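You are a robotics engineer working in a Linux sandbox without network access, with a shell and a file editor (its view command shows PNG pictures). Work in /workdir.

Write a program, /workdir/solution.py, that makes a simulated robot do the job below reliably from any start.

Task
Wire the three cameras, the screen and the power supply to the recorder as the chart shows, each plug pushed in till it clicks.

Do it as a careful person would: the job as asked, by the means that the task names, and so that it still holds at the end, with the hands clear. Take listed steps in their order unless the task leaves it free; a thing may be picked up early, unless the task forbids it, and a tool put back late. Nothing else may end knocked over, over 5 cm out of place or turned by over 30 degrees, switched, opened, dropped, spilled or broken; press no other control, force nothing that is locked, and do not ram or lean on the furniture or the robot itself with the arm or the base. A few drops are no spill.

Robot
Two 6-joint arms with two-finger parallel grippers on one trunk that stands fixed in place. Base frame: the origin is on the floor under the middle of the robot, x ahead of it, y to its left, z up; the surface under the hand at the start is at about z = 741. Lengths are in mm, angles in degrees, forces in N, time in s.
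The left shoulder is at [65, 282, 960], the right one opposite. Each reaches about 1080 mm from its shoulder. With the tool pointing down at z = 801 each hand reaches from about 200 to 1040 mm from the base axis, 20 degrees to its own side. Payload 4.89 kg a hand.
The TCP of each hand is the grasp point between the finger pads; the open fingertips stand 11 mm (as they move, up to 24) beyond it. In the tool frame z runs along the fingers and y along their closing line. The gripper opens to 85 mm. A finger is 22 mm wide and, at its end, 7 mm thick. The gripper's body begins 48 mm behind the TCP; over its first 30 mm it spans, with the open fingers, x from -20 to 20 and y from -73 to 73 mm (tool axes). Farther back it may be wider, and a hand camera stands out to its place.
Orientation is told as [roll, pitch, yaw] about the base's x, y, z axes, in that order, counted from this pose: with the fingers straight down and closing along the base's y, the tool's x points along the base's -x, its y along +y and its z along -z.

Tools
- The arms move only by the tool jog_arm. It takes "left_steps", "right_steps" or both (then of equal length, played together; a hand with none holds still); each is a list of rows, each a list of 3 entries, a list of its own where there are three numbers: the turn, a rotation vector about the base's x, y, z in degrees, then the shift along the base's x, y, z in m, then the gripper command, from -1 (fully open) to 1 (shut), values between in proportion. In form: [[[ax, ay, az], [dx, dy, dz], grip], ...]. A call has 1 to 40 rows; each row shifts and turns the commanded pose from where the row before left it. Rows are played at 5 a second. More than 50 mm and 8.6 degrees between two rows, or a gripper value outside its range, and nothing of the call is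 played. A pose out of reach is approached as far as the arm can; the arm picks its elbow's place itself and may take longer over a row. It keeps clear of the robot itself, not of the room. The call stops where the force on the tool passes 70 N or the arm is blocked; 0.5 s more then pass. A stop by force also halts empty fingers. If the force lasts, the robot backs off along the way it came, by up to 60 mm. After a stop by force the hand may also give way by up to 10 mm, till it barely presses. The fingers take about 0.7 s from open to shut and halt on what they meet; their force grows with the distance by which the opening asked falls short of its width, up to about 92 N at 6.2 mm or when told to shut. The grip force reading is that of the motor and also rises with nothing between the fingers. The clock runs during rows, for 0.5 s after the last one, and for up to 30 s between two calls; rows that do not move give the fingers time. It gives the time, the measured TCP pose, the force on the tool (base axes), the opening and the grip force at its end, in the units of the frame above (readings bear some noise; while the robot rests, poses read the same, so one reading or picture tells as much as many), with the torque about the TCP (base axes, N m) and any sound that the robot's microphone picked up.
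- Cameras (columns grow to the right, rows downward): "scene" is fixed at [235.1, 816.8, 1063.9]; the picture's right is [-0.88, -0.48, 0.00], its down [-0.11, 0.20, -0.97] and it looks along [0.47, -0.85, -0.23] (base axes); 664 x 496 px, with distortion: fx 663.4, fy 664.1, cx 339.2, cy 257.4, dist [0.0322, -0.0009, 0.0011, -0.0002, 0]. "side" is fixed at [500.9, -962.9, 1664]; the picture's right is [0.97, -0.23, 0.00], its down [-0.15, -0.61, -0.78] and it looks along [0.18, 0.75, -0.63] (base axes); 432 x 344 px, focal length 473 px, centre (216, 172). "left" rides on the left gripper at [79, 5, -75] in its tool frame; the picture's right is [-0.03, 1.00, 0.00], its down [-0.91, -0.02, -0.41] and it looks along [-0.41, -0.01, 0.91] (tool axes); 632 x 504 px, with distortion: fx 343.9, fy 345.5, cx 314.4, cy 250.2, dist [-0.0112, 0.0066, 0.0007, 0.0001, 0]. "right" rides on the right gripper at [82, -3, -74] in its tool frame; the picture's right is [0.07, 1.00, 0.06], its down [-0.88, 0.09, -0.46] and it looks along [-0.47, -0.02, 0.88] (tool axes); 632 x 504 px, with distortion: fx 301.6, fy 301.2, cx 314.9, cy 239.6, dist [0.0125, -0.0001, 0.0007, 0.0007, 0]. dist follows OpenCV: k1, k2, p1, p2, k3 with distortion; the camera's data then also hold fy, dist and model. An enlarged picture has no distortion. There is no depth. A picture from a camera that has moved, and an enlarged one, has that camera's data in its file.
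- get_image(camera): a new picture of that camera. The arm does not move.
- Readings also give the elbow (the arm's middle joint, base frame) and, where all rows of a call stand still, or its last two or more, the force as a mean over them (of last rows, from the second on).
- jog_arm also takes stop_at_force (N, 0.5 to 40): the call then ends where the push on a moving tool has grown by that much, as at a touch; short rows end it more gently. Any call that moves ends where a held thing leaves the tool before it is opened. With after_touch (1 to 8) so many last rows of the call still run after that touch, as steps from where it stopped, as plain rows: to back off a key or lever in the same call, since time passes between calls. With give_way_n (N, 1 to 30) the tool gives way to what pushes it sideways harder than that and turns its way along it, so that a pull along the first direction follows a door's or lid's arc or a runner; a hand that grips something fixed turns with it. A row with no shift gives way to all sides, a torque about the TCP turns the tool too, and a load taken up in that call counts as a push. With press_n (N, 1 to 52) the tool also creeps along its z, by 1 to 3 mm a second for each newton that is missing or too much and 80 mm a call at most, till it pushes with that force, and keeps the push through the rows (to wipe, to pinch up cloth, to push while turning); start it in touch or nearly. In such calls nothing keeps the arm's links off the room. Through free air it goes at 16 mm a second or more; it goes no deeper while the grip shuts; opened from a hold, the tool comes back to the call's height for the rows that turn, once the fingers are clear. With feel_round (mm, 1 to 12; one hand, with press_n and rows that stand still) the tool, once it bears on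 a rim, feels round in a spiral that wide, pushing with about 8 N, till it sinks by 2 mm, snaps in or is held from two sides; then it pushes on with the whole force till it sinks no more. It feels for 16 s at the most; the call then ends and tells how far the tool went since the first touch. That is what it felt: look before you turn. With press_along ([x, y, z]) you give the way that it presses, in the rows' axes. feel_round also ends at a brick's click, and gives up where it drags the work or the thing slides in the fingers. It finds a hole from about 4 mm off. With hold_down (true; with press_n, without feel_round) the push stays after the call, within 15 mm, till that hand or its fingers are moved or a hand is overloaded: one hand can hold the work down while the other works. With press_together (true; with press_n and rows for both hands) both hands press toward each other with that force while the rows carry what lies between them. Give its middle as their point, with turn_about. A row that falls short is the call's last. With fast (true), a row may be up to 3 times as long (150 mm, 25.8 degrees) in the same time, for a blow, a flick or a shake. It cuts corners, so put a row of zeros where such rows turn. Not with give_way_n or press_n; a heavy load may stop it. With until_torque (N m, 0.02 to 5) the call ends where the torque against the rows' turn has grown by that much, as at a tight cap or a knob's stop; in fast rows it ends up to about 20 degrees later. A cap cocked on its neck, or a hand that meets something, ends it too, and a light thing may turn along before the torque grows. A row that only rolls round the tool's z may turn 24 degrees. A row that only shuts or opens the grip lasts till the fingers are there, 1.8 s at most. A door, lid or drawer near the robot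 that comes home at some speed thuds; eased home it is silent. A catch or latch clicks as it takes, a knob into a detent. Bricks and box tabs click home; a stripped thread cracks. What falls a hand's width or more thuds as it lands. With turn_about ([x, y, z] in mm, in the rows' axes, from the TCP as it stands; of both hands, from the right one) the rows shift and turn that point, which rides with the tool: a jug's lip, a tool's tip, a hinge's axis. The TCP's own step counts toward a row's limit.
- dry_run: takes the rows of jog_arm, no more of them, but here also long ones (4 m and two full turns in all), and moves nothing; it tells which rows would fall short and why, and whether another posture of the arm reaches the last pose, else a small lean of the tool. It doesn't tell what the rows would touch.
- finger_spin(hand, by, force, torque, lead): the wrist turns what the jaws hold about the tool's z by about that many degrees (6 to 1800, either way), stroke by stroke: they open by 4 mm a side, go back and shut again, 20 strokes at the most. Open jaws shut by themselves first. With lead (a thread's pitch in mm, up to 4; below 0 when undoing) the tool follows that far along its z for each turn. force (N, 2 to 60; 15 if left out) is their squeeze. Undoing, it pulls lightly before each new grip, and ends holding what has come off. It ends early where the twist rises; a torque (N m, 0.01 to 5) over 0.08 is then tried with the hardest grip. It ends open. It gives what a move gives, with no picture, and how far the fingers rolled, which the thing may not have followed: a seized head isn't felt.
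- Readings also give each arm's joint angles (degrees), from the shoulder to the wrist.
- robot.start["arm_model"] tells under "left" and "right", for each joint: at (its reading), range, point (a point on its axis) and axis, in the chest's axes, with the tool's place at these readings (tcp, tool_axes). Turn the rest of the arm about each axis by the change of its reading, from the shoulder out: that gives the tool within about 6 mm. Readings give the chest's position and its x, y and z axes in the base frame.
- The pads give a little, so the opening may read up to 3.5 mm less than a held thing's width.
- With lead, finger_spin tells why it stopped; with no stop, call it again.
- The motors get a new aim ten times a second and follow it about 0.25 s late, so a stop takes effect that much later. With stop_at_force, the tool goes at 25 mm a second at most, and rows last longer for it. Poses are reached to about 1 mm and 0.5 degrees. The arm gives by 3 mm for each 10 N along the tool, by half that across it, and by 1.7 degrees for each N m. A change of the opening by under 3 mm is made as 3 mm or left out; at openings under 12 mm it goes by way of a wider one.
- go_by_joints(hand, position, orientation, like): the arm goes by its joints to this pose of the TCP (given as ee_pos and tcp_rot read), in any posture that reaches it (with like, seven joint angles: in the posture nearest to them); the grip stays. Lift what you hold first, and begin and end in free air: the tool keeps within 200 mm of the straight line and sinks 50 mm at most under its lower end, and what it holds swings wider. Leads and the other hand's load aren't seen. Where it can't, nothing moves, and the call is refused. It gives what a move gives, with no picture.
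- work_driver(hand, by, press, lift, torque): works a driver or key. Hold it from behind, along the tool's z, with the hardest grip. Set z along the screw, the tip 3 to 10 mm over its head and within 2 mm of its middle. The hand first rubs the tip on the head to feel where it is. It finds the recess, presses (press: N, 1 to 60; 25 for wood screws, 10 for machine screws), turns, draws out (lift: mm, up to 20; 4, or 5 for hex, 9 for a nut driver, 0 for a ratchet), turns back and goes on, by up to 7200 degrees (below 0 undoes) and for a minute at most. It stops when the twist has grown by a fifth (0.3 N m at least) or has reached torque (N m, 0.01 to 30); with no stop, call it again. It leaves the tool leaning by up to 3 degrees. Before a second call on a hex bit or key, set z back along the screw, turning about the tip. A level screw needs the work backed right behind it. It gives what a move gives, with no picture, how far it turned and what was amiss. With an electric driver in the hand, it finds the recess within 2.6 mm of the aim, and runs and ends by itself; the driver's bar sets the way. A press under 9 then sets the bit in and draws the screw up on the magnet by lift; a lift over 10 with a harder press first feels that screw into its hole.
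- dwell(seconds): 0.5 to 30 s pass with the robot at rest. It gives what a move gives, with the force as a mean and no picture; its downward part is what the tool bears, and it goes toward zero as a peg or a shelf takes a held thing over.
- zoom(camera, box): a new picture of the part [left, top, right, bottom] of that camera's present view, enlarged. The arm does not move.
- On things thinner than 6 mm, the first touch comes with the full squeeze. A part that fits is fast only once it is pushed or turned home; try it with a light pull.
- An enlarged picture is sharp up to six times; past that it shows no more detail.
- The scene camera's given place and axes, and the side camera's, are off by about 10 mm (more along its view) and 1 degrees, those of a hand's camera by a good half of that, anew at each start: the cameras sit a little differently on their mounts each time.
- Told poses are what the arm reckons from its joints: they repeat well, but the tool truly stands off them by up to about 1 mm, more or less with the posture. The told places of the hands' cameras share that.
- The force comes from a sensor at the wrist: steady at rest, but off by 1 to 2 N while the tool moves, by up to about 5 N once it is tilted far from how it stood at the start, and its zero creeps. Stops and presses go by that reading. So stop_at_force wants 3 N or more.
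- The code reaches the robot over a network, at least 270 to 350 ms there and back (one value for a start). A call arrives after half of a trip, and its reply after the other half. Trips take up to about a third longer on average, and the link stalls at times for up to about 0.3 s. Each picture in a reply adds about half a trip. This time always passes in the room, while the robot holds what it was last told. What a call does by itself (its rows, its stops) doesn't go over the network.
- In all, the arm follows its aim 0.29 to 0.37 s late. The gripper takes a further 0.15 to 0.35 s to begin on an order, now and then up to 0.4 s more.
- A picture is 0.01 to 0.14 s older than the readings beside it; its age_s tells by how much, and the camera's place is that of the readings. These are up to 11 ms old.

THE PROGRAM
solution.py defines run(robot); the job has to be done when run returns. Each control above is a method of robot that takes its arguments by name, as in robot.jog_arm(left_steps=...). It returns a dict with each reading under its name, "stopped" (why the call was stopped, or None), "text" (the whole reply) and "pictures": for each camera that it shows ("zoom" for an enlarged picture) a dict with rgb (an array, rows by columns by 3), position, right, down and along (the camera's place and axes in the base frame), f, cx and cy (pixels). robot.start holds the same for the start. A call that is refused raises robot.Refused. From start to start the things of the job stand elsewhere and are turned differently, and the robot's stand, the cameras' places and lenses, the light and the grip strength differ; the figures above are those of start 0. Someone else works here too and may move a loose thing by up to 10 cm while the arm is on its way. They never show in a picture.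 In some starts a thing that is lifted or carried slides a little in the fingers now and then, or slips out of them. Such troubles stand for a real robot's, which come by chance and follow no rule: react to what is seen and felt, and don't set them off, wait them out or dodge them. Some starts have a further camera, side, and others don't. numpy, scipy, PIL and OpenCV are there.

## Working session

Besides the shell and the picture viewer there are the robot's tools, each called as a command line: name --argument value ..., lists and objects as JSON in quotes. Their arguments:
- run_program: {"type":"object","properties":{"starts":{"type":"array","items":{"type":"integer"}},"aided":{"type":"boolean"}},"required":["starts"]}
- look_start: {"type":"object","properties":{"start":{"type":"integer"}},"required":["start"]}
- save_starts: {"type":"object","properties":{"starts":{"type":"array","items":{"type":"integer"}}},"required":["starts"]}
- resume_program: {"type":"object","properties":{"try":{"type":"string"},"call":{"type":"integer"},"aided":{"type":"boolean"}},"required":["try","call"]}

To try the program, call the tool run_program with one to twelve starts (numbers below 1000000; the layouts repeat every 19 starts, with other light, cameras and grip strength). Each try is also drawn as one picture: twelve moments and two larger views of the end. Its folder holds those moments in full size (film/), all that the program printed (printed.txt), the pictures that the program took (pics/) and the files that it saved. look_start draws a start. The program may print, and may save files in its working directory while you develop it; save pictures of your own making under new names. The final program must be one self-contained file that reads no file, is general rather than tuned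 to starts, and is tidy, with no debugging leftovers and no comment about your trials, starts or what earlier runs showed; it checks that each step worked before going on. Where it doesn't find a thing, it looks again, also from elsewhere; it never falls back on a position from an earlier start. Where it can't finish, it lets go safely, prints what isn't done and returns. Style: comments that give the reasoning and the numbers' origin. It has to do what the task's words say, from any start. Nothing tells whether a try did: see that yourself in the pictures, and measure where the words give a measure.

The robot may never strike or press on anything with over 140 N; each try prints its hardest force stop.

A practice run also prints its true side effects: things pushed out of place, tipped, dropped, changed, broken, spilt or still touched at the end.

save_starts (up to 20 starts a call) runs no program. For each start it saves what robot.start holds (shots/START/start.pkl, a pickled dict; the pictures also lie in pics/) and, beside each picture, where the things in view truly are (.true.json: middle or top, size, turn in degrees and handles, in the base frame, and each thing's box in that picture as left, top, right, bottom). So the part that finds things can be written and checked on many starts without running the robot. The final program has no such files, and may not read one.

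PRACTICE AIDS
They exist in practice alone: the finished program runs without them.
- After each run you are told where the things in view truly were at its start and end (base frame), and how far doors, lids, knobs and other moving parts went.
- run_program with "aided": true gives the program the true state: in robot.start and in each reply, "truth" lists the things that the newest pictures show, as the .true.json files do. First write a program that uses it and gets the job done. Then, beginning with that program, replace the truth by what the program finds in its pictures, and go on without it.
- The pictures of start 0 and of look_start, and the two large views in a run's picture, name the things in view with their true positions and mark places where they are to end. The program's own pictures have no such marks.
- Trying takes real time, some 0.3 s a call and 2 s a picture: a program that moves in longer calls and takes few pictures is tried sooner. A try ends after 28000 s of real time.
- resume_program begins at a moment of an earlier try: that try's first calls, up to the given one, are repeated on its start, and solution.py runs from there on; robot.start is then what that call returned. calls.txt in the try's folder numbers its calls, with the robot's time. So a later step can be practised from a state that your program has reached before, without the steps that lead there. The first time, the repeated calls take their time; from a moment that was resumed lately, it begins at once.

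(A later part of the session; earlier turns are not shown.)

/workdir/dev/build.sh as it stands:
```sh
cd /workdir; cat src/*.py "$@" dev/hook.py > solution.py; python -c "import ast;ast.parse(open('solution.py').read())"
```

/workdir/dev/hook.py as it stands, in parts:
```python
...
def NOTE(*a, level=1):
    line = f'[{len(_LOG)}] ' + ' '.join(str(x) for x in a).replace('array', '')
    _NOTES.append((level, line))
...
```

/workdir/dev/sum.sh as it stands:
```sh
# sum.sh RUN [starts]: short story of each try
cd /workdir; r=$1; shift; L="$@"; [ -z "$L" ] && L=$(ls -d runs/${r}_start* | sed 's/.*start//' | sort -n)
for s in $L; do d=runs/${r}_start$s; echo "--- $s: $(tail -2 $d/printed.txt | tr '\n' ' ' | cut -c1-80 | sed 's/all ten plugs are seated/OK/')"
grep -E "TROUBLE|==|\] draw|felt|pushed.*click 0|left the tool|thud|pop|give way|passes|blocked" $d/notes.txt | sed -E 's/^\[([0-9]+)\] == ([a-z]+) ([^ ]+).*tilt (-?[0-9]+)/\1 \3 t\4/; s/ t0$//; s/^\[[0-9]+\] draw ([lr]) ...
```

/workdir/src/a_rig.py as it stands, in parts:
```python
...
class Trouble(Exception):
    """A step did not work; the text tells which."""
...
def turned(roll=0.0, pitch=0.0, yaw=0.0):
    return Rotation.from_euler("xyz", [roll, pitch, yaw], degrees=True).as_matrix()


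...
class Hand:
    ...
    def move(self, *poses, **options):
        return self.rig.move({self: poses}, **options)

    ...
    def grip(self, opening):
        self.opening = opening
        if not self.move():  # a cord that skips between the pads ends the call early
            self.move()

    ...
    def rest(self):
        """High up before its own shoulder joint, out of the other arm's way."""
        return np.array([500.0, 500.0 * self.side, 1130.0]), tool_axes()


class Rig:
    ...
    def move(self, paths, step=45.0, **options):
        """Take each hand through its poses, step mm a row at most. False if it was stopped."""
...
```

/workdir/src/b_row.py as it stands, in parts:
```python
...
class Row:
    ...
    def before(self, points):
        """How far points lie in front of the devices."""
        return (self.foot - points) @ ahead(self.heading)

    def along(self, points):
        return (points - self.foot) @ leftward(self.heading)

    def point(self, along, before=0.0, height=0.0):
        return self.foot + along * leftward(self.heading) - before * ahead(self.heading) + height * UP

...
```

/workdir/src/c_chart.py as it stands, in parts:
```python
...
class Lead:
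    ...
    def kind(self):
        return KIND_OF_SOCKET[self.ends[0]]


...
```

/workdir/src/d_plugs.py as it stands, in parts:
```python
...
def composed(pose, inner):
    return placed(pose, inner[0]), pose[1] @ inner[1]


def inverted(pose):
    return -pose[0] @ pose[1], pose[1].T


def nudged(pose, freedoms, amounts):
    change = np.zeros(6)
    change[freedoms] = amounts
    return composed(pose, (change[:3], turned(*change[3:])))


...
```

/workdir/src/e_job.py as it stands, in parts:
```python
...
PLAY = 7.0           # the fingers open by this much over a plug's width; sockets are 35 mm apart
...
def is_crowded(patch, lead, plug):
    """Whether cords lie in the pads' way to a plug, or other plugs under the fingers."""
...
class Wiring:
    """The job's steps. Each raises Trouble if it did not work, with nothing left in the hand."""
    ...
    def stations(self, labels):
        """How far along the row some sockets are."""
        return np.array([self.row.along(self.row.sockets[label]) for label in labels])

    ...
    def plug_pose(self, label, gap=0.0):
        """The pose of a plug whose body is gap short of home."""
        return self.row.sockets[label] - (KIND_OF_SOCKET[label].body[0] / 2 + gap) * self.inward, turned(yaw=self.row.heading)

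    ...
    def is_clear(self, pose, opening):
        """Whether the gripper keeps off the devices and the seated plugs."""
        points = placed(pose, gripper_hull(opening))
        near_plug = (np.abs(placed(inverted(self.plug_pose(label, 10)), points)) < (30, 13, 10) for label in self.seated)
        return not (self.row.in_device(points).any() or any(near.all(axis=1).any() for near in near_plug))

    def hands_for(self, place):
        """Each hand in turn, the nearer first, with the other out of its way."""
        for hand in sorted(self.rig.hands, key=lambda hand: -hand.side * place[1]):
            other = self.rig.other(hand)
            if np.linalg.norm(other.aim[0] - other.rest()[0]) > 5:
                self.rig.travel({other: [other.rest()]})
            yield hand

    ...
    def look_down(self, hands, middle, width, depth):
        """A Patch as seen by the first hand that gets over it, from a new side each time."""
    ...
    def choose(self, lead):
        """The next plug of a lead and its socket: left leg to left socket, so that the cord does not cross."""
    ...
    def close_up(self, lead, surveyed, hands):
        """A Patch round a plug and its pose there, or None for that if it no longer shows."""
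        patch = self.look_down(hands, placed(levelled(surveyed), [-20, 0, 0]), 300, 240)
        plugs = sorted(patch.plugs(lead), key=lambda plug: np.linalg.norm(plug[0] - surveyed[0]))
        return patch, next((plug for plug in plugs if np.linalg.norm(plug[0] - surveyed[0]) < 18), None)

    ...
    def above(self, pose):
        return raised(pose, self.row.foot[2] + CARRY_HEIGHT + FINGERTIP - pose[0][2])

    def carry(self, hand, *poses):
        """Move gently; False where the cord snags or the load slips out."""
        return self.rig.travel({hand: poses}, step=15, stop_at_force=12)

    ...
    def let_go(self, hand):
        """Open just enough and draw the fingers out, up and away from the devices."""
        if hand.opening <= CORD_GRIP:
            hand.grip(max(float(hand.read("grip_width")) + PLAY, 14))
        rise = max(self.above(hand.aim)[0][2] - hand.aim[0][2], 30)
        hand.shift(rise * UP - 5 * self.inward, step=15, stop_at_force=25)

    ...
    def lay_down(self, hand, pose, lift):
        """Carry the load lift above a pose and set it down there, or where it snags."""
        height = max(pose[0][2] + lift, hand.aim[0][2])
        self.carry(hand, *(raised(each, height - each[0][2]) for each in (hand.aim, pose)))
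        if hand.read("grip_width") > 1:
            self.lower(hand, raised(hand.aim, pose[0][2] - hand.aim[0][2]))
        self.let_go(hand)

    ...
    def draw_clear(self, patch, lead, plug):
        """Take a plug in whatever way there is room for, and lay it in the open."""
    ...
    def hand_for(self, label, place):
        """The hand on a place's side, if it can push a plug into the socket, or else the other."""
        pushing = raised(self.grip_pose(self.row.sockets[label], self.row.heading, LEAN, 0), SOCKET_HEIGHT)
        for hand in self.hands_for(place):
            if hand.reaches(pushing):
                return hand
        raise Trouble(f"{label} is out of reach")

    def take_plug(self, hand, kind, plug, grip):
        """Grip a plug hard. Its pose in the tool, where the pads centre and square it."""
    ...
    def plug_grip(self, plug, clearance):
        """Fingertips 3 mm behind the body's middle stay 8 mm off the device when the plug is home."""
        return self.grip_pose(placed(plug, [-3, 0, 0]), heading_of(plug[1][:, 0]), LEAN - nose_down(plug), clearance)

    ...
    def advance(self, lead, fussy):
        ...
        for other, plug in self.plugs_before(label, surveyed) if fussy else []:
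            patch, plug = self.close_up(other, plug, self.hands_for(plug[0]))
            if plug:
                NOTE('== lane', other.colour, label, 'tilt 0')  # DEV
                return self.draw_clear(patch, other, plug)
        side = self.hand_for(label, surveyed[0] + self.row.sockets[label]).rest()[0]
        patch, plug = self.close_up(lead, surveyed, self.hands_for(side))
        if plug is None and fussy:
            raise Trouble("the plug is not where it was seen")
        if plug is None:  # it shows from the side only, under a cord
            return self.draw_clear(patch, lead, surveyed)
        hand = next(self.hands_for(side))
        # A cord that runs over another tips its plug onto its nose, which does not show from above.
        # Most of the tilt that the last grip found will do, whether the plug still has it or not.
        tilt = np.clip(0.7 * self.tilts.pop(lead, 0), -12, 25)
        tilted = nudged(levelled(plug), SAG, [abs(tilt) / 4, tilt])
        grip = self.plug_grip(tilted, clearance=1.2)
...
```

run_program --starts '[55,56,42,14,7,40,44]' --aided true

```text
start 55: the program ran to its end; ended at 797 s after 485 calls; force stops 0; side effects: none; picture: runs/013_start55/film.png
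truly, at the start (base frame, mm): red lead middle [586.0, 239.0, 752.0]; red plug middle [701.0, 281.0, 756.0], turned -75.0 degrees; red plug middle [715.0, 253.0, 756.0], turned -75.0 degrees; black lead middle [656.0, 142.0, 752.0]; black plug middle [792.0, 181.0, 756.0], turned -92.0 degrees; black plug middle [772.0, 82.0, 756.0], turned -107.0 degrees; yellow lead middle [629.0, -37.0, 752.0]; yellow plug middle [745.0, 3.0, 757.0], turned -89.0 degrees; yellow plug middle [770.0, -90.0, 757.0], turned -97.0 degrees; blue lead middle [622.0, -252.0, 753.0]; blue plug middle [761.0, -213.0, 757.0], turned -77.0 degrees; blue plug middle [738.0, -278.0, 757.0], turned -93.0 degrees; green lead middle [562.0, -349.0, 754.0]; green plug middle [673.0, -347.0, 758.0], turned -99.0 degrees; green plug middle [695.0, -414.0, 757.0], turned -111.0 degrees
truly, at the end (base frame, mm): red lead middle [708.0, 241.0, 768.0]; red plug middle [830.0, 357.0, 789.0], turned -93.0 degrees; red plug middle [814.0, 102.0, 790.0], turned -93.0 degrees; black lead middle [694.0, 144.0, 766.0]; black plug middle [821.0, 217.0, 789.0], turned -94.0 degrees; black plug middle [811.0, 54.0, 789.0], turned -94.0 degrees; yellow lead middle [682.0, -79.0, 765.0]; yellow plug middle [810.0, 0.0, 789.0], turned -94.0 degrees; yellow plug middle [798.0, -187.0, 790.0], turned -94.0 degrees; blue lead middle [707.0, -146.0, 773.0]; blue plug middle [803.0, -105.0, 789.0], turned -94.0 degrees; blue plug middle [793.0, -272.0, 789.0], turned -94.0 degrees; green lead middle [694.0, -212.0, 779.0]; green plug middle [805.0, -70.0, 790.0], turned -94.0 degrees; green plug middle [787.0, -356.0, 790.0], turned -94.0 degrees
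all ten plugs are seated
real 1343 cpu 99

start 56: the program ran to its end; ended at 835 s after 491 calls; force stops 0; side effects: none; picture: runs/013_start56/film.png
truly, at the start (base frame, mm): red lead middle [598.0, 419.0, 745.0]; red plug middle [716.0, 342.0, 749.0], turned -146.0 degrees; red plug middle [656.0, 323.0, 749.0], turned -118.0 degrees; black lead middle [536.0, 305.0, 745.0]; black plug middle [629.0, 286.0, 749.0], turned -130.0 degrees; black plug middle [670.0, 237.0, 749.0], turned -104.0 degrees; yellow lead middle [553.0, 111.0, 745.0]; yellow plug middle [649.0, 152.0, 750.0], turned -96.0 degrees; yellow plug middle [705.0, 111.0, 750.0], turned -78.0 degrees; blue lead middle [539.0, -85.0, 745.0]; blue plug middle [613.0, 12.0, 750.0], turned -63.0 degrees; blue plug middle [687.0, -56.0, 750.0], turned -66.0 degrees; green lead middle [552.0, -232.0, 745.0]; green plug middle [713.0, -175.0, 750.0], turned -84.0 degrees; green plug middle [635.0, -297.0, 750.0], turned -67.0 degrees
truly, at the end (base frame, mm): red lead middle [601.0, 321.0, 761.0]; red plug middle [710.0, 452.0, 783.0], turned -87.0 degrees; red plug middle [722.0, 198.0, 783.0], turned -87.0 degrees; black lead middle [598.0, 230.0, 759.0]; black plug middle [716.0, 313.0, 782.0], turned -87.0 degrees; black plug middle [724.0, 150.0, 782.0], turned -88.0 degrees; yellow lead middle [609.0, -5.0, 761.0]; yellow plug middle [729.0, 95.0, 783.0], turned -87.0 degrees; yellow plug middle [737.0, -92.0, 782.0], turned -88.0 degrees; blue lead middle [613.0, -94.0, 759.0]; blue plug middle [734.0, -10.0, 782.0], turned -87.0 degrees; blue plug middle [742.0, -176.0, 782.0], turned -88.0 degrees; green lead middle [629.0, -122.0, 762.0]; green plug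 middle [732.0, 25.0, 783.0], turned -87.0 degrees; green plug middle [746.0, -261.0, 782.0], turned -88.0 degrees
all ten plugs are seated
real 1253 cpu 65

start 42: the program ran to its end; ended at 904 s after 530 calls; force stops 0; side effects: none; picture: runs/013_start42/film.png
truly, at the start (base frame, mm): red lead middle [631.0, 381.0, 751.0]; red plug middle [757.0, 454.0, 755.0], turned -85.0 degrees; red plug middle [762.0, 325.0, 755.0], turned -87.0 degrees; black lead middle [605.0, 202.0, 753.0]; black plug middle [693.0, 241.0, 755.0], turned -94.0 degrees; black plug middle [764.0, 181.0, 755.0], turned -99.0 degrees; yellow lead middle [603.0, 135.0, 752.0]; yellow plug middle [743.0, 131.0, 756.0], turned -116.0 degrees; yellow plug middle [703.0, 65.0, 756.0], turned -76.0 degrees; blue lead middle [534.0, -134.0, 751.0]; blue plug middle [657.0, -78.0, 756.0], turned -69.0 degrees; blue plug middle [649.0, -104.0, 756.0], turned -58.0 degrees; green lead middle [666.0, -326.0, 752.0]; green plug middle [787.0, -228.0, 756.0], turned -42.0 degrees; green plug middle [750.0, -288.0, 756.0], turned -48.0 degrees
truly, at the end (base frame, mm): red lead middle [665.0, 367.0, 767.0]; red plug middle [776.0, 493.0, 789.0], turned -88.0 degrees; red plug middle [782.0, 238.0, 789.0], turned -89.0 degrees; black lead middle [658.0, 268.0, 766.0]; black plug middle [779.0, 353.0, 789.0], turned -89.0 degrees; black plug middle [783.0, 190.0, 788.0], turned -89.0 degrees; yellow lead middle [666.0, 54.0, 766.0]; yellow plug middle [787.0, 135.0, 789.0], turned -88.0 degrees; yellow plug middle [791.0, -52.0, 789.0], turned -89.0 degrees; blue lead middle [667.0, -58.0, 764.0]; blue plug middle [789.0, 30.0, 788.0], turned -88.0 degrees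; blue plug middle [793.0, -137.0, 788.0], turned -89.0 degrees; green lead middle [681.0, -83.0, 769.0]; green plug middle [788.0, 65.0, 788.0], turned -88.0 degrees; green plug middle [795.0, -222.0, 789.0], turned -89.0 degrees
yellow lead: the plug did not go into 1
all ten plugs are seated
real 1377 cpu 76

start 14: the program ran to its end; ended at 821 s after 499 calls; force stops 0; side effects: none; picture: runs/013_start14/film.png
truly, at the start (base frame, mm): red lead middle [621.0, 319.0, 743.0]; red plug middle [789.0, 324.0, 747.0], turned -97.0 degrees; red plug middle [684.0, 231.0, 747.0], turned -135.0 degrees; black lead middle [559.0, 116.0, 744.0]; black plug middle [696.0, 123.0, 747.0], turned -101.0 degrees; black plug middle [668.0, 69.0, 747.0], turned -97.0 degrees; yellow lead middle [569.0, -8.0, 745.0]; yellow plug middle [695.0, -55.0, 748.0], turned -119.0 degrees; yellow plug middle [659.0, -102.0, 748.0], turned -125.0 degrees; blue lead middle [521.0, -191.0, 743.0]; blue plug middle [640.0, -210.0, 748.0], turned -146.0 degrees; blue plug middle [612.0, -316.0, 748.0], turned -132.0 degrees; green lead middle [546.0, -368.0, 743.0]; green plug middle [660.0, -354.0, 748.0], turned -98.0 degrees; green plug middle [684.0, -413.0, 748.0], turned -107.0 degrees
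truly, at the end (base frame, mm): red lead middle [643.0, 136.0, 757.0]; red plug middle [768.0, 255.0, 780.0], turned -95.0 degrees; red plug middle [744.0, 1.0, 781.0], turned -96.0 degrees; black lead middle [636.0, 6.0, 757.0]; black plug middle [755.0, 115.0, 780.0], turned -95.0 degrees; black plug middle [740.0, -47.0, 780.0], turned -95.0 degrees; yellow lead middle [607.0, -174.0, 756.0]; yellow plug middle [736.0, -102.0, 780.0], turned -94.0 degrees; yellow plug middle [719.0, -288.0, 780.0], turned -96.0 degrees; blue lead middle [594.0, -279.0, 756.0]; blue plug middle [727.0, -207.0, 780.0], turned -95.0 degrees; blue plug middle [711.0, -373.0, 780.0], turned -95.0 degrees; green lead middle [607.0, -309.0, 758.0]; green plug middle [730.0, -171.0, 780.0], turned -95.0 degrees; green plug middle [703.0, -457.0, 780.0], turned -96.0 degrees
all ten plugs are seated
real 1333 cpu 66

start 7: the program ran to its end; ended at 769 s after 478 calls; force stops 0; side effects: none; picture: runs/013_start7/film.png
truly, at the start (base frame, mm): red lead middle [515.0, 257.0, 743.0]; red plug middle [572.0, 380.0, 745.0], turned -32.0 degrees; red plug middle [638.0, 306.0, 745.0], turned -33.0 degrees; black lead middle [582.0, 162.0, 742.0]; black plug middle [704.0, 206.0, 745.0], turned -95.0 degrees; black plug middle [706.0, 124.0, 745.0], turned -57.0 degrees; yellow lead middle [587.0, 26.0, 741.0]; yellow plug middle [673.0, 64.0, 746.0], turned -93.0 degrees; yellow plug middle [747.0, 30.0, 746.0], turned -82.0 degrees; blue lead middle [626.0, -165.0, 741.0]; blue plug middle [695.0, -55.0, 746.0], turned -35.0 degrees; blue plug middle [753.0, -110.0, 746.0], turned -40.0 degrees; green lead middle [678.0, -358.0, 741.0]; green plug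 middle [748.0, -267.0, 746.0], turned -84.0 degrees; green plug middle [838.0, -345.0, 746.0], turned -75.0 degrees
truly, at the end (base frame, mm): red lead middle [634.0, 295.0, 758.0]; red plug middle [732.0, 426.0, 778.0], turned -83.0 degrees; red plug middle [761.0, 173.0, 778.0], turned -83.0 degrees; black lead middle [691.0, 188.0, 770.0]; black plug middle [748.0, 287.0, 778.0], turned -83.0 degrees; black plug middle [766.0, 125.0, 778.0], turned -84.0 degrees; yellow lead middle [661.0, -30.0, 756.0]; yellow plug middle [774.0, 71.0, 778.0], turned -83.0 degrees; yellow plug middle [795.0, -115.0, 778.0], turned -84.0 degrees; blue lead middle [671.0, -126.0, 754.0]; blue plug middle [786.0, -33.0, 778.0], turned -83.0 degrees; blue plug middle [804.0, -199.0, 778.0], turned -84.0 degrees; green lead middle [687.0, -154.0, 760.0]; green plug middle [782.0, 1.0, 778.0], turned -83.0 degrees; green plug middle [814.0, -284.0, 779.0], turned -84.0 degrees
all ten plugs are seated
real 1230 cpu 61

start 40: the program ran to its end; ended at 763 s after 487 calls; force stops 0; side effects: none; picture: runs/013_start40/film.png
truly, at the start (base frame, mm): red lead middle [686.0, 263.0, 737.0]; red plug middle [818.0, 215.0, 741.0], turned -127.0 degrees; red plug middle [758.0, 161.0, 741.0], turned -122.0 degrees; black lead middle [670.0, 23.0, 739.0]; black plug middle [749.0, 117.0, 741.0], turned -63.0 degrees; black plug middle [816.0, 43.0, 741.0], turned -78.0 degrees; yellow lead middle [661.0, -95.0, 740.0]; yellow plug middle [789.0, -55.0, 742.0], turned -89.0 degrees; yellow plug middle [788.0, -118.0, 742.0], turned -74.0 degrees; blue lead middle [618.0, -342.0, 738.0]; blue plug middle [685.0, -232.0, 742.0], turned -20.0 degrees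; blue plug middle [765.0, -331.0, 742.0], turned -70.0 degrees; green lead middle [652.0, -448.0, 738.0]; green plug middle [757.0, -417.0, 742.0], turned -117.0 degrees; green plug middle [797.0, -508.0, 742.0], turned -100.0 degrees
truly, at the end (base frame, mm): red lead middle [759.0, 174.0, 752.0]; red plug middle [877.0, 296.0, 774.0], turned -91.0 degrees; red plug middle [870.0, 41.0, 774.0], turned -92.0 degrees; black lead middle [758.0, 42.0, 753.0]; black plug middle [873.0, 156.0, 774.0], turned -91.0 degrees; black plug middle [868.0, -7.0, 774.0], turned -91.0 degrees; yellow lead middle [745.0, -134.0, 752.0]; yellow plug middle [868.0, -62.0, 774.0], turned -92.0 degrees; yellow plug middle [862.0, -248.0, 774.0], turned -92.0 degrees; blue lead middle [772.0, -211.0, 759.0]; blue plug middle [865.0, -167.0, 774.0], turned -91.0 degrees; blue plug middle [860.0, -333.0, 774.0], turned -93.0 degrees; green lead middle [760.0, -280.0, 764.0]; green plug middle [866.0, -132.0, 774.0], turned -92.0 degrees; green plug middle [857.0, -419.0, 774.0], turned -92.0 degrees
all ten plugs are seated
real 1318 cpu 67

start 44: the program ran to its end; ended at 782 s after 480 calls; force stops 0; side effects: none; picture: runs/013_start44/film.png
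truly, at the start (base frame, mm): red lead middle [511.0, 342.0, 738.0]; red plug middle [631.0, 395.0, 742.0], turned -81.0 degrees; red plug middle [640.0, 274.0, 742.0], turned -118.0 degrees; black lead middle [627.0, 230.0, 739.0]; black plug middle [765.0, 181.0, 742.0], turned -123.0 degrees; black plug middle [678.0, 121.0, 742.0], turned -150.0 degrees; yellow lead middle [612.0, 61.0, 740.0]; yellow plug middle [742.0, 63.0, 743.0], turned -102.0 degrees; yellow plug middle [734.0, 40.0, 743.0], turned -88.0 degrees; blue lead middle [608.0, -61.0, 739.0]; blue plug middle [728.0, 11.0, 743.0], turned -81.0 degrees; blue plug middle [742.0, -155.0, 743.0], turned -118.0 degrees; green lead middle [577.0, -300.0, 739.0]; green plug middle [711.0, -227.0, 743.0], turned -77.0 degrees; green plug middle [690.0, -319.0, 743.0], turned -58.0 degrees
truly, at the end (base frame, mm): red lead middle [681.0, 289.0, 754.0]; red plug middle [799.0, 412.0, 776.0], turned -91.0 degrees; red plug middle [792.0, 157.0, 776.0], turned -91.0 degrees; black lead middle [670.0, 197.0, 752.0]; black plug middle [795.0, 272.0, 776.0], turned -92.0 degrees; black plug middle [790.0, 109.0, 776.0], turned -92.0 degrees; yellow lead middle [664.0, -32.0, 754.0]; yellow plug middle [791.0, 54.0, 776.0], turned -91.0 degrees; yellow plug middle [785.0, -132.0, 776.0], turned -92.0 degrees; blue lead middle [660.0, -134.0, 752.0]; blue plug middle [788.0, -51.0, 776.0], turned -91.0 degrees; blue plug middle [783.0, -217.0, 776.0], turned -92.0 degrees; green lead middle [673.0, -156.0, 757.0]; green plug middle [789.0, -16.0, 776.0], turned -91.0 degrees; green plug middle [781.0, -302.0, 776.0], turned -92.0 degrees
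all ten plugs are seated
real 1187 cpu 68
```

```bash
cd /workdir && sed -i 's/== (\[a-z\]+) (\[^ \]+).\*tilt/== ([a-z]+) ([^ ]+).*tilt/' dev/sum.sh; sh dev/sum.sh 013 | sed 's/the plug is not where it was seen/moved/g; s/the plug did not go into/fail/g'; grep -B6 "did not go into" runs/013_start42/notes.txt | cut -c1-160;  grep -h "\] hold" runs/01[23]_start*/notes.txt | awk -F'[][]' '{split($4,a," "); if (a[2]>5||a[2]<-4||a[1]>2.5||a[1]<-1.5) print}' | head -20
```

```text
--- 7: OK real 1230 cpu 61 
125 TILL,154 4,186 1,218 DOOR,DRAW-5,235 DOOR,264 3,294 STOCK,DRAW-5,309 STOCK,339 VIDEO,368 SCREEN,395 POWER,423 12,
--- 14: OK real 1333 cpu 66 
134 4,162 green,DRAW-5,176 green,DRAW-5,191 TILL,220 DOOR,252 1,280 STOCK,310 3,DRAW-45,326 3,357 VIDEO,388 SCREEN,415 POWER,443 12,
--- 40: OK real 1318 cpu 67 
127 TILL,155 4,184 1,213 DOOR,242 STOCK,274 3,DRAW8,290 3,DRAW8,305 3,335 VIDEO,362 red,DRAW-5,377 SCREEN,404 POWER,432 12,
--- 42: OK real 1377 cpu 76 
134 TILL,DRAW-37,150 TILL,179 4,209 1,! fail 1,227 1 t-8,256 DOOR,286 3,DRAW-78,302 STOCK,331 3,362 VIDEO,DRAW-37,377 red,DRAW-5,392 SCREEN,419 VIDEO,446 POWER,474 12,
--- 44: OK real 1187 cpu 68 
131 green,DRAW-5,146 TILL,175 4,204 DOOR,DRAW-37,222 1,252 DOOR,281 STOCK,311 3,343 SCREEN,370 VIDEO,398 POWER,425 12,
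--- 55: OK real 1343 cpu 99 
125 TILL,153 yellow,DRAW-5,168 4,198 1,228 DOOR,DRAW8,243 DOOR,273 STOCK,304 3,334 red,DRAW8,349 SCREEN,377 VIDEO,404 POWER,431 12,
--- 56: OK real 1253 cpu 65 
126 4,156 green,DRAW-5,171 TILL,201 DOOR,233 1,264 STOCK,292 3,322 red,DRAW-5,336 red,DRAW-65,351 SCREEN,378 VIDEO,405 POWER,433 12,
[190] entered [ 4.2  0.2 -0.7] [-3.7 -0.5 -0.2]
[198] pushed [-25.6  -3.3   3.3] click 1
[209] == yellow 1 left [741. 131. 756.] -25 off [-0.1, -0.8, 0.0, 0.0, 0.0, 0.9] crowd False clear True tilt 0
[213] width 16.7 short [-1.   0.7  0.7]
[215] hold [ -2.2 -11.7] fit [0.1, 0.6, -0.3, -8.2, 9.0, 0.5]
[217]   jog 302.1 ('l', [729.9, 136.9, 782.0], [0.2, -20.1, -25.0], 'F', [-0.7, 1.2, 1.1], 'w', 17.3) ['stopped in row 13 (left hand): guard']
[220] TROUBLE the plug did not go into 1
[340] hold [ 3.7 18.8] fit [2.3, 0.5, 0.6, -33.8, 34.0, 0.0]
[357] hold [1.4 8.7] fit [2.7, 0.2, -0.0, -23.5, 25.0, -0.1]
[390] hold [  8.3 -30. ] fit [3.8, -0.5, 7.2, 15.3, 14.0, 0.2]
[407] hold [-3.9 12. ] fit [-0.6, -1.0, 0.1, -27.0, 27.0, -0.7]
[572] hold [ 6.8 17.5] fit [2.0, -0.1, 0.6, -32.5, 41.0, -0.1]
[679] hold [ 4.8 23.8] fit [2.9, -0.1, -1.7, -38.5, 43.0, -0.2]
[911] hold [ 7.4 15.1] fit [1.6, 0.1, -0.0, -29.9, 43.0, -0.8]
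[215] hold [ -2.2 -11.7] fit [0.1, 0.6, -0.3, -8.2, 9.0, 0.5]
[233] hold [-2.1  7.2] fit [-0.3, -0.4, -0.5, -27.3, 28.0, 0.4]
[438] hold [1.3 8.9] fit [1.4, -1.2, 0.1, -28.7, 29.0, -0.5]
```

```bash
cd /workdir && cat > dev/m2.py <<'E'

_wire = Wiring.wire
def _mischief(self):
    L = {l.colour: l for l in self.leads}
    def grab(colour):
        lead = L[colour]
        for _ in range(4):
            surveyed, label = self.choose(lead)
            side = self.hand_for(label, surveyed[0] + self.row.sockets[label]).rest()[0]
            patch, plug = self.close_up(lead, surveyed, self.hands_for(side))
            hand = next(self.hands_for(side)); grip = self.plug_grip(plug, 1.2)
            if is_crowded(patch, lead, plug) or not self.is_clear(grip, lead.kind.body[1] + PLAY):
                self.draw_clear(patch, lead, plug); continue
            held = self.take_plug(hand, lead.kind, plug, grip)
            return lead, hand, plug, label, held
        raise Trouble('x')
    def side(colour, roll):
        lead, hand, plug, label, held = grab(colour)
        p = self.row.point(self.row.along(plug[0]), max(self.row.before(plug[0]), 150), 17), turned(yaw=self.row.heading)
        self.lay_down(hand, composed(nudged(p, 3, roll * hand.side), inverted(held)), lift=30)
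    def back(colour):
        lead, hand, plug, label, held = grab(colour)
        p = self.row.point(self.row.along(plug[0]), 230, 8), plug[1]
        way = 1 if self.row.along(self.row.sockets[label]) >= self.stations(lead.ends).max() else -1
        self.lay_down(hand, composed(nudged(p, [1, 5], [40 * way, 150 * way]), inverted(held)), lift=30)
    def drop(colour):
        lead, hand, plug, label, held = grab(colour)
        self.carry(hand, self.above(hand.aim), self.above(composed(self.plug_pose('DOOR', 25), inverted(held))))
        hand.grip(50); self.let_go(hand)
    def half(colour):
        lead, hand, plug, label, held = grab(colour)
        b = composed(self.plug_pose(label, 30), inverted(held))
        self.carry(hand, self.above(hand.aim), self.above(b), b)
        hand.move(composed(self.plug_pose(label, 4.5), inverted(held)), step=3, stop_at_force=12)
        self.let_go(hand)
    for f, a in ((side, ('blue', 65)), (back, ('yellow',)), (drop, ('green',)), (side, ('black', 68)), (half, ('red',))):
        try: f(*a)
        except Trouble as t: print('mischief', a, t)
    for al in (-200, 200):
        m = self.row.point(al, 150); self.look_down(self.hands_for(m), m, 600, 400)
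    NOTE('== MISCHIEF done tilt 0')
    _wire(self)
Wiring.wire = _mischief
E
sh dev/build.sh dev/m2.py
```

```text
(no output)
```

run_program --starts '[8,51,49,10]' --aided true

```text
start 8: the program ran to its end; ended at 1134 s after 639 calls; force stops 0; side effects: none; picture: runs/014_start8/film.png
truly, at the start (base frame, mm): red lead middle [540.0, 221.0, 741.0]; red plug middle [649.0, 345.0, 745.0], turned -35.0 degrees; red plug middle [642.0, 221.0, 745.0], turned -54.0 degrees; black lead middle [637.0, 213.0, 741.0]; black plug middle [716.0, 259.0, 745.0], turned -121.0 degrees; black plug middle [764.0, 218.0, 745.0], turned -61.0 degrees; yellow lead middle [653.0, -2.0, 741.0]; yellow plug middle [766.0, 67.0, 746.0], turned -78.0 degrees; yellow plug middle [793.0, -28.0, 746.0], turned -95.0 degrees; blue lead middle [703.0, -218.0, 742.0]; blue plug middle [786.0, -116.0, 746.0], turned -53.0 degrees; blue plug middle [823.0, -164.0, 746.0], turned -53.0 degrees; green lead middle [655.0, -301.0, 741.0]; green plug middle [777.0, -251.0, 746.0], turned -81.0 degrees; green plug middle [786.0, -310.0, 746.0], turned -81.0 degrees
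truly, at the end (base frame, mm): red lead middle [693.0, 261.0, 756.0]; red plug middle [791.0, 400.0, 778.0], turned -82.0 degrees; red plug middle [822.0, 147.0, 778.0], turned -83.0 degrees; black lead middle [700.0, 164.0, 754.0]; black plug middle [808.0, 261.0, 778.0], turned -83.0 degrees; black plug middle [828.0, 99.0, 778.0], turned -83.0 degrees; yellow lead middle [751.0, -101.0, 755.0]; yellow plug middle [836.0, 44.0, 778.0], turned -82.0 degrees; yellow plug middle [859.0, -141.0, 778.0], turned -83.0 degrees; blue lead middle [755.0, -185.0, 753.0]; blue plug middle [849.0, -60.0, 778.0], turned -82.0 degrees; blue plug middle [869.0, -225.0, 778.0], turned -84.0 degrees; green lead middle [775.0, -178.0, 760.0]; green plug middle [845.0, -25.0, 778.0], turned -81.0 degrees; green plug middle [880.0, -310.0, 778.0], turned 97.0 degrees
red lead: the plug did not go into POWER
all ten plugs are seated
real 1808 cpu 70

start 51: the program ran to its end; ended at 1101 s after 611 calls; force stops 0; side effects: none; picture: runs/014_start51/film.png
truly, at the start (base frame, mm): red lead middle [660.0, 268.0, 747.0]; red plug middle [797.0, 207.0, 751.0], turned -125.0 degrees; red plug middle [725.0, 197.0, 751.0], turned -114.0 degrees; black lead middle [708.0, 68.0, 747.0]; black plug middle [839.0, 134.0, 751.0], turned -69.0 degrees; black plug middle [816.0, 77.0, 751.0], turned -71.0 degrees; yellow lead middle [649.0, -80.0, 747.0]; yellow plug middle [779.0, -13.0, 752.0], turned -75.0 degrees; yellow plug middle [776.0, -139.0, 752.0], turned -104.0 degrees; blue lead middle [596.0, -267.0, 747.0]; blue plug middle [727.0, -195.0, 752.0], turned -81.0 degrees; blue plug middle [713.0, -304.0, 752.0], turned -49.0 degrees; green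 lead middle [517.0, -470.0, 746.0]; green plug middle [613.0, -384.0, 752.0], turned -52.0 degrees; green plug middle [646.0, -444.0, 752.0], turned -43.0 degrees
truly, at the end (base frame, mm): red lead middle [754.0, 135.0, 761.0]; red plug middle [878.0, 254.0, 784.0], turned -94.0 degrees; red plug middle [857.0, -1.0, 784.0], turned -94.0 degrees; black lead middle [736.0, 38.0, 761.0]; black plug middle [866.0, 114.0, 784.0], turned -94.0 degrees; black plug middle [853.0, -48.0, 784.0], turned -95.0 degrees; yellow lead middle [719.0, -190.0, 763.0]; yellow plug middle [850.0, -103.0, 785.0], turned -94.0 degrees; yellow plug middle [835.0, -289.0, 785.0], turned -95.0 degrees; blue lead middle [713.0, -266.0, 761.0]; blue plug middle [842.0, -208.0, 784.0], turned -94.0 degrees; blue plug middle [828.0, -374.0, 784.0], turned -95.0 degrees; green lead middle [747.0, -339.0, 765.0]; green plug middle [821.0, -459.0, 784.0], turned -95.0 degrees; green plug middle [845.0, -173.0, 785.0], turned -94.0 degrees
black lead: the plug did not go into VIDEO
all ten plugs are seated
real 1633 cpu 66

start 49: the program ran to its end; ended at 2214 s after 1307 calls; force stops 3, the hardest at 113 N; side effects: none; picture: runs/014_start49/film.png
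truly, at the start (base frame, mm): red lead middle [581.0, 499.0, 749.0]; red plug middle [689.0, 427.0, 753.0], turned -154.0 degrees; red plug middle [640.0, 393.0, 753.0], turned -124.0 degrees; black lead middle [615.0, 246.0, 749.0]; black plug middle [726.0, 186.0, 753.0], turned -165.0 degrees; black plug middle [669.0, 121.0, 753.0], turned -150.0 degrees; yellow lead middle [549.0, 18.0, 749.0]; yellow plug middle [689.0, 48.0, 754.0], turned -84.0 degrees; yellow plug middle [657.0, -75.0, 754.0], turned -119.0 degrees; blue lead middle [460.0, -124.0, 749.0]; blue plug middle [557.0, -86.0, 754.0], turned -96.0 degrees; blue plug middle [601.0, -109.0, 754.0], turned -64.0 degrees; green lead middle [496.0, -271.0, 749.0]; green plug middle [638.0, -256.0, 754.0], turned -106.0 degrees; green plug middle [605.0, -344.0, 754.0], turned -104.0 degrees
truly, at the end (base frame, mm): red lead middle [639.0, 280.0, 764.0]; red plug middle [763.0, 405.0, 786.0], turned -95.0 degrees; red plug middle [742.0, 151.0, 786.0], turned -95.0 degrees; black lead middle [622.0, 178.0, 762.0]; black plug middle [751.0, 265.0, 786.0], turned -95.0 degrees; black plug middle [738.0, 103.0, 786.0], turned -95.0 degrees; yellow lead middle [605.0, -27.0, 764.0]; yellow plug middle [735.0, 48.0, 786.0], turned -95.0 degrees; yellow plug middle [719.0, -138.0, 786.0], turned -95.0 degrees; blue lead middle [674.0, -82.0, 779.0]; blue plug middle [818.0, -54.0, 828.0], turned -171.0 degrees; blue plug middle [711.0, -222.0, 786.0], turned -97.0 degrees; green lead middle [616.0, -161.0, 778.0]; green plug middle [705.0, -307.0, 786.0], turned -95.0 degrees; green plug middle [729.0, -22.0, 786.0], turned -95.0 degrees
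blue lead: no loose plug found
blue lead: no loose plug found
blue lead: no loose plug found
blue lead: no loose plug found
blue lead: no loose plug found
blue lead: no loose plug found
blue lead: no loose plug found
blue lead: no loose plug found
blue lead: no loose plug found
blue lead: no loose plug found
blue lead: no loose plug found
blue lead: no loose plug found
blue lead: no loose plug found
blue lead: no loose plug found
blue lead: no loose plug found
blue lead: no loose plug found
blue lead: no loose plug found
blue lead: no loose plug found
blue lead: no loose plug found
blue lead: no loose plug found
blue lead: no loose plug found
blue lead: no loose plug found
blue lead: no loose plug found
blue lead: no loose plug found
blue lead: no loose plug found
blue lead: no loose plug found
blue lead: no loose plug found
blue lead: no loose plug found
blue lead: no loose plug found
blue lead: no loose plug found
blue lead: no loose plug found
blue lead: no loose plug found
blue lead: no loose plug found
blue lead: no loose plug found
blue lead: no loose plug found
blue lead: no loose plug found
blue lead: no loose plug found
not plugged in: 4
real 2603 cpu 122

start 10: the program ran to its end; ended at 1162 s after 703 calls; force stops 0; side effects: none; picture: runs/014_start10/film.png
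truly, at the start (base frame, mm): red lead middle [688.0, 218.0, 747.0]; red plug middle [833.0, 215.0, 750.0], turned -97.0 degrees; red plug middle [777.0, 126.0, 750.0], turned -116.0 degrees; black lead middle [583.0, 146.0, 747.0]; black plug middle [733.0, 95.0, 750.0], turned -101.0 degrees; black plug middle [641.0, 63.0, 750.0], turned -121.0 degrees; yellow lead middle [630.0, 2.0, 747.0]; yellow plug middle [776.0, -9.0, 751.0], turned -104.0 degrees; yellow plug middle [732.0, -36.0, 751.0], turned -91.0 degrees; blue lead middle [616.0, -255.0, 747.0]; blue plug middle [747.0, -251.0, 751.0], turned -101.0 degrees; blue plug middle [735.0, -310.0, 751.0], turned -101.0 degrees; green lead middle [521.0, -313.0, 748.0]; green plug middle [647.0, -338.0, 752.0], turned -124.0 degrees; green plug middle [610.0, -430.0, 751.0], turned -129.0 degrees
truly, at the end (base frame, mm): red lead middle [712.0, 185.0, 761.0]; red plug middle [839.0, 295.0, 784.0], turned -96.0 degrees; red plug middle [810.0, 42.0, 784.0], turned -97.0 degrees; black lead middle [692.0, 90.0, 761.0]; black plug middle [823.0, 156.0, 784.0], turned -96.0 degrees; black plug middle [804.0, -6.0, 784.0], turned -97.0 degrees; yellow lead middle [667.0, -149.0, 762.0]; yellow plug middle [800.0, -61.0, 784.0], turned -96.0 degrees; yellow plug middle [779.0, -246.0, 784.0], turned -97.0 degrees; blue lead middle [656.0, -236.0, 758.0]; blue plug middle [788.0, -165.0, 784.0], turned -96.0 degrees; blue plug middle [769.0, -331.0, 784.0], turned -97.0 degrees; green lead middle [696.0, -268.0, 769.0]; green plug middle [759.0, -415.0, 784.0], turned -97.0 degrees; green plug middle [792.0, -130.0, 784.0], turned -96.0 degrees
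red lead: the plug did not go into POWER
red lead: the plug did not go into POWER
red lead: the plug is not where it was seen
red lead: the plug did not go into POWER
red lead: the plug did not go into POWER
red lead: the plug is not where it was seen
red lead: the fingers did not close on the plug
red lead: the fingers did not close on the plug
all ten plugs are seated
real 1684 cpu 77
```

```bash
cd /workdir && ls && ls runs 2>/dev/null | tail -20; wc -l src/*.py dev/*.py; sh dev/sum.sh 014 49 | head -120
```

```text
dev
pics
runs
shots
solution.py
src
start0
v
012_start41
012_start42
012_start49
012_start50
012_start51
012_start53
012_start55
012_start56
012_start57
013_start14
013_start40
013_start42
013_start44
013_start55
013_start56
013_start7
014_start10
014_start49
014_start51
014_start8
   272 src/a_rig.py
   298 src/b_row.py
    90 src/c_chart.py
   254 src/d_plugs.py
   513 src/e_job.py
    44 dev/base.py
    14 dev/cal1.py
    55 dev/cal2.py
    24 dev/e1.py
    16 dev/e2.py
    39 dev/e3.py
    14 dev/e4.py
     5 dev/e5.py
     9 dev/ed.py
    14 dev/h1.py
    18 dev/h2.py
    45 dev/hook.py
    39 dev/m1.py
    43 dev/m2.py
    16 dev/mont.py
    51 dev/rec.py
     9 dev/t_lab.py
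    14 dev/t_row.py
    16 dev/tq.py
    10 dev/tri.py
    12 dev/vp.py
  1934 total
--- 49: not plugged in: 4 real 2603 cpu 122 
[203] == MISCHIEF done tilt 0,210 yellow,DRAW-5,225 4,258 TILL,292 1,324 green,DRAW-5,[334] thud,339 DOOR,DRAW8,[354] pop,363 DOOR,405 STOCK,438 3,472 VIDEO,504 SCREEN,DRAW-37,520 SCREEN,551 12,583 POWER,! no loose plug found,! no loose plug found,! no loose plug found,! no loose plug found,! no loose plug found,! no loose plug found,! no loose plug found,! no loose plug found,! no loose plug found,! no loose plug found,! no loose plug found,! no loose plug found,! no loose plug found,! no loose plug found,! no loose plug found,! no loose plug found,! no loose plug found,! no loose plug found,! no loose plug found,! no loose plug found,! no loose plug found,! no loose plug found,! no loose plug found,! no loose plug found,! no loose plug found,! no loose plug found,! no loose plug found,! no loose plug found,! no loose plug found,! no loose plug found,! no loose plug found,! no loose plug found,! no loose plug found,! no loose plug found,! no loose plug found,! no loose plug found,! no loose plug found,
```

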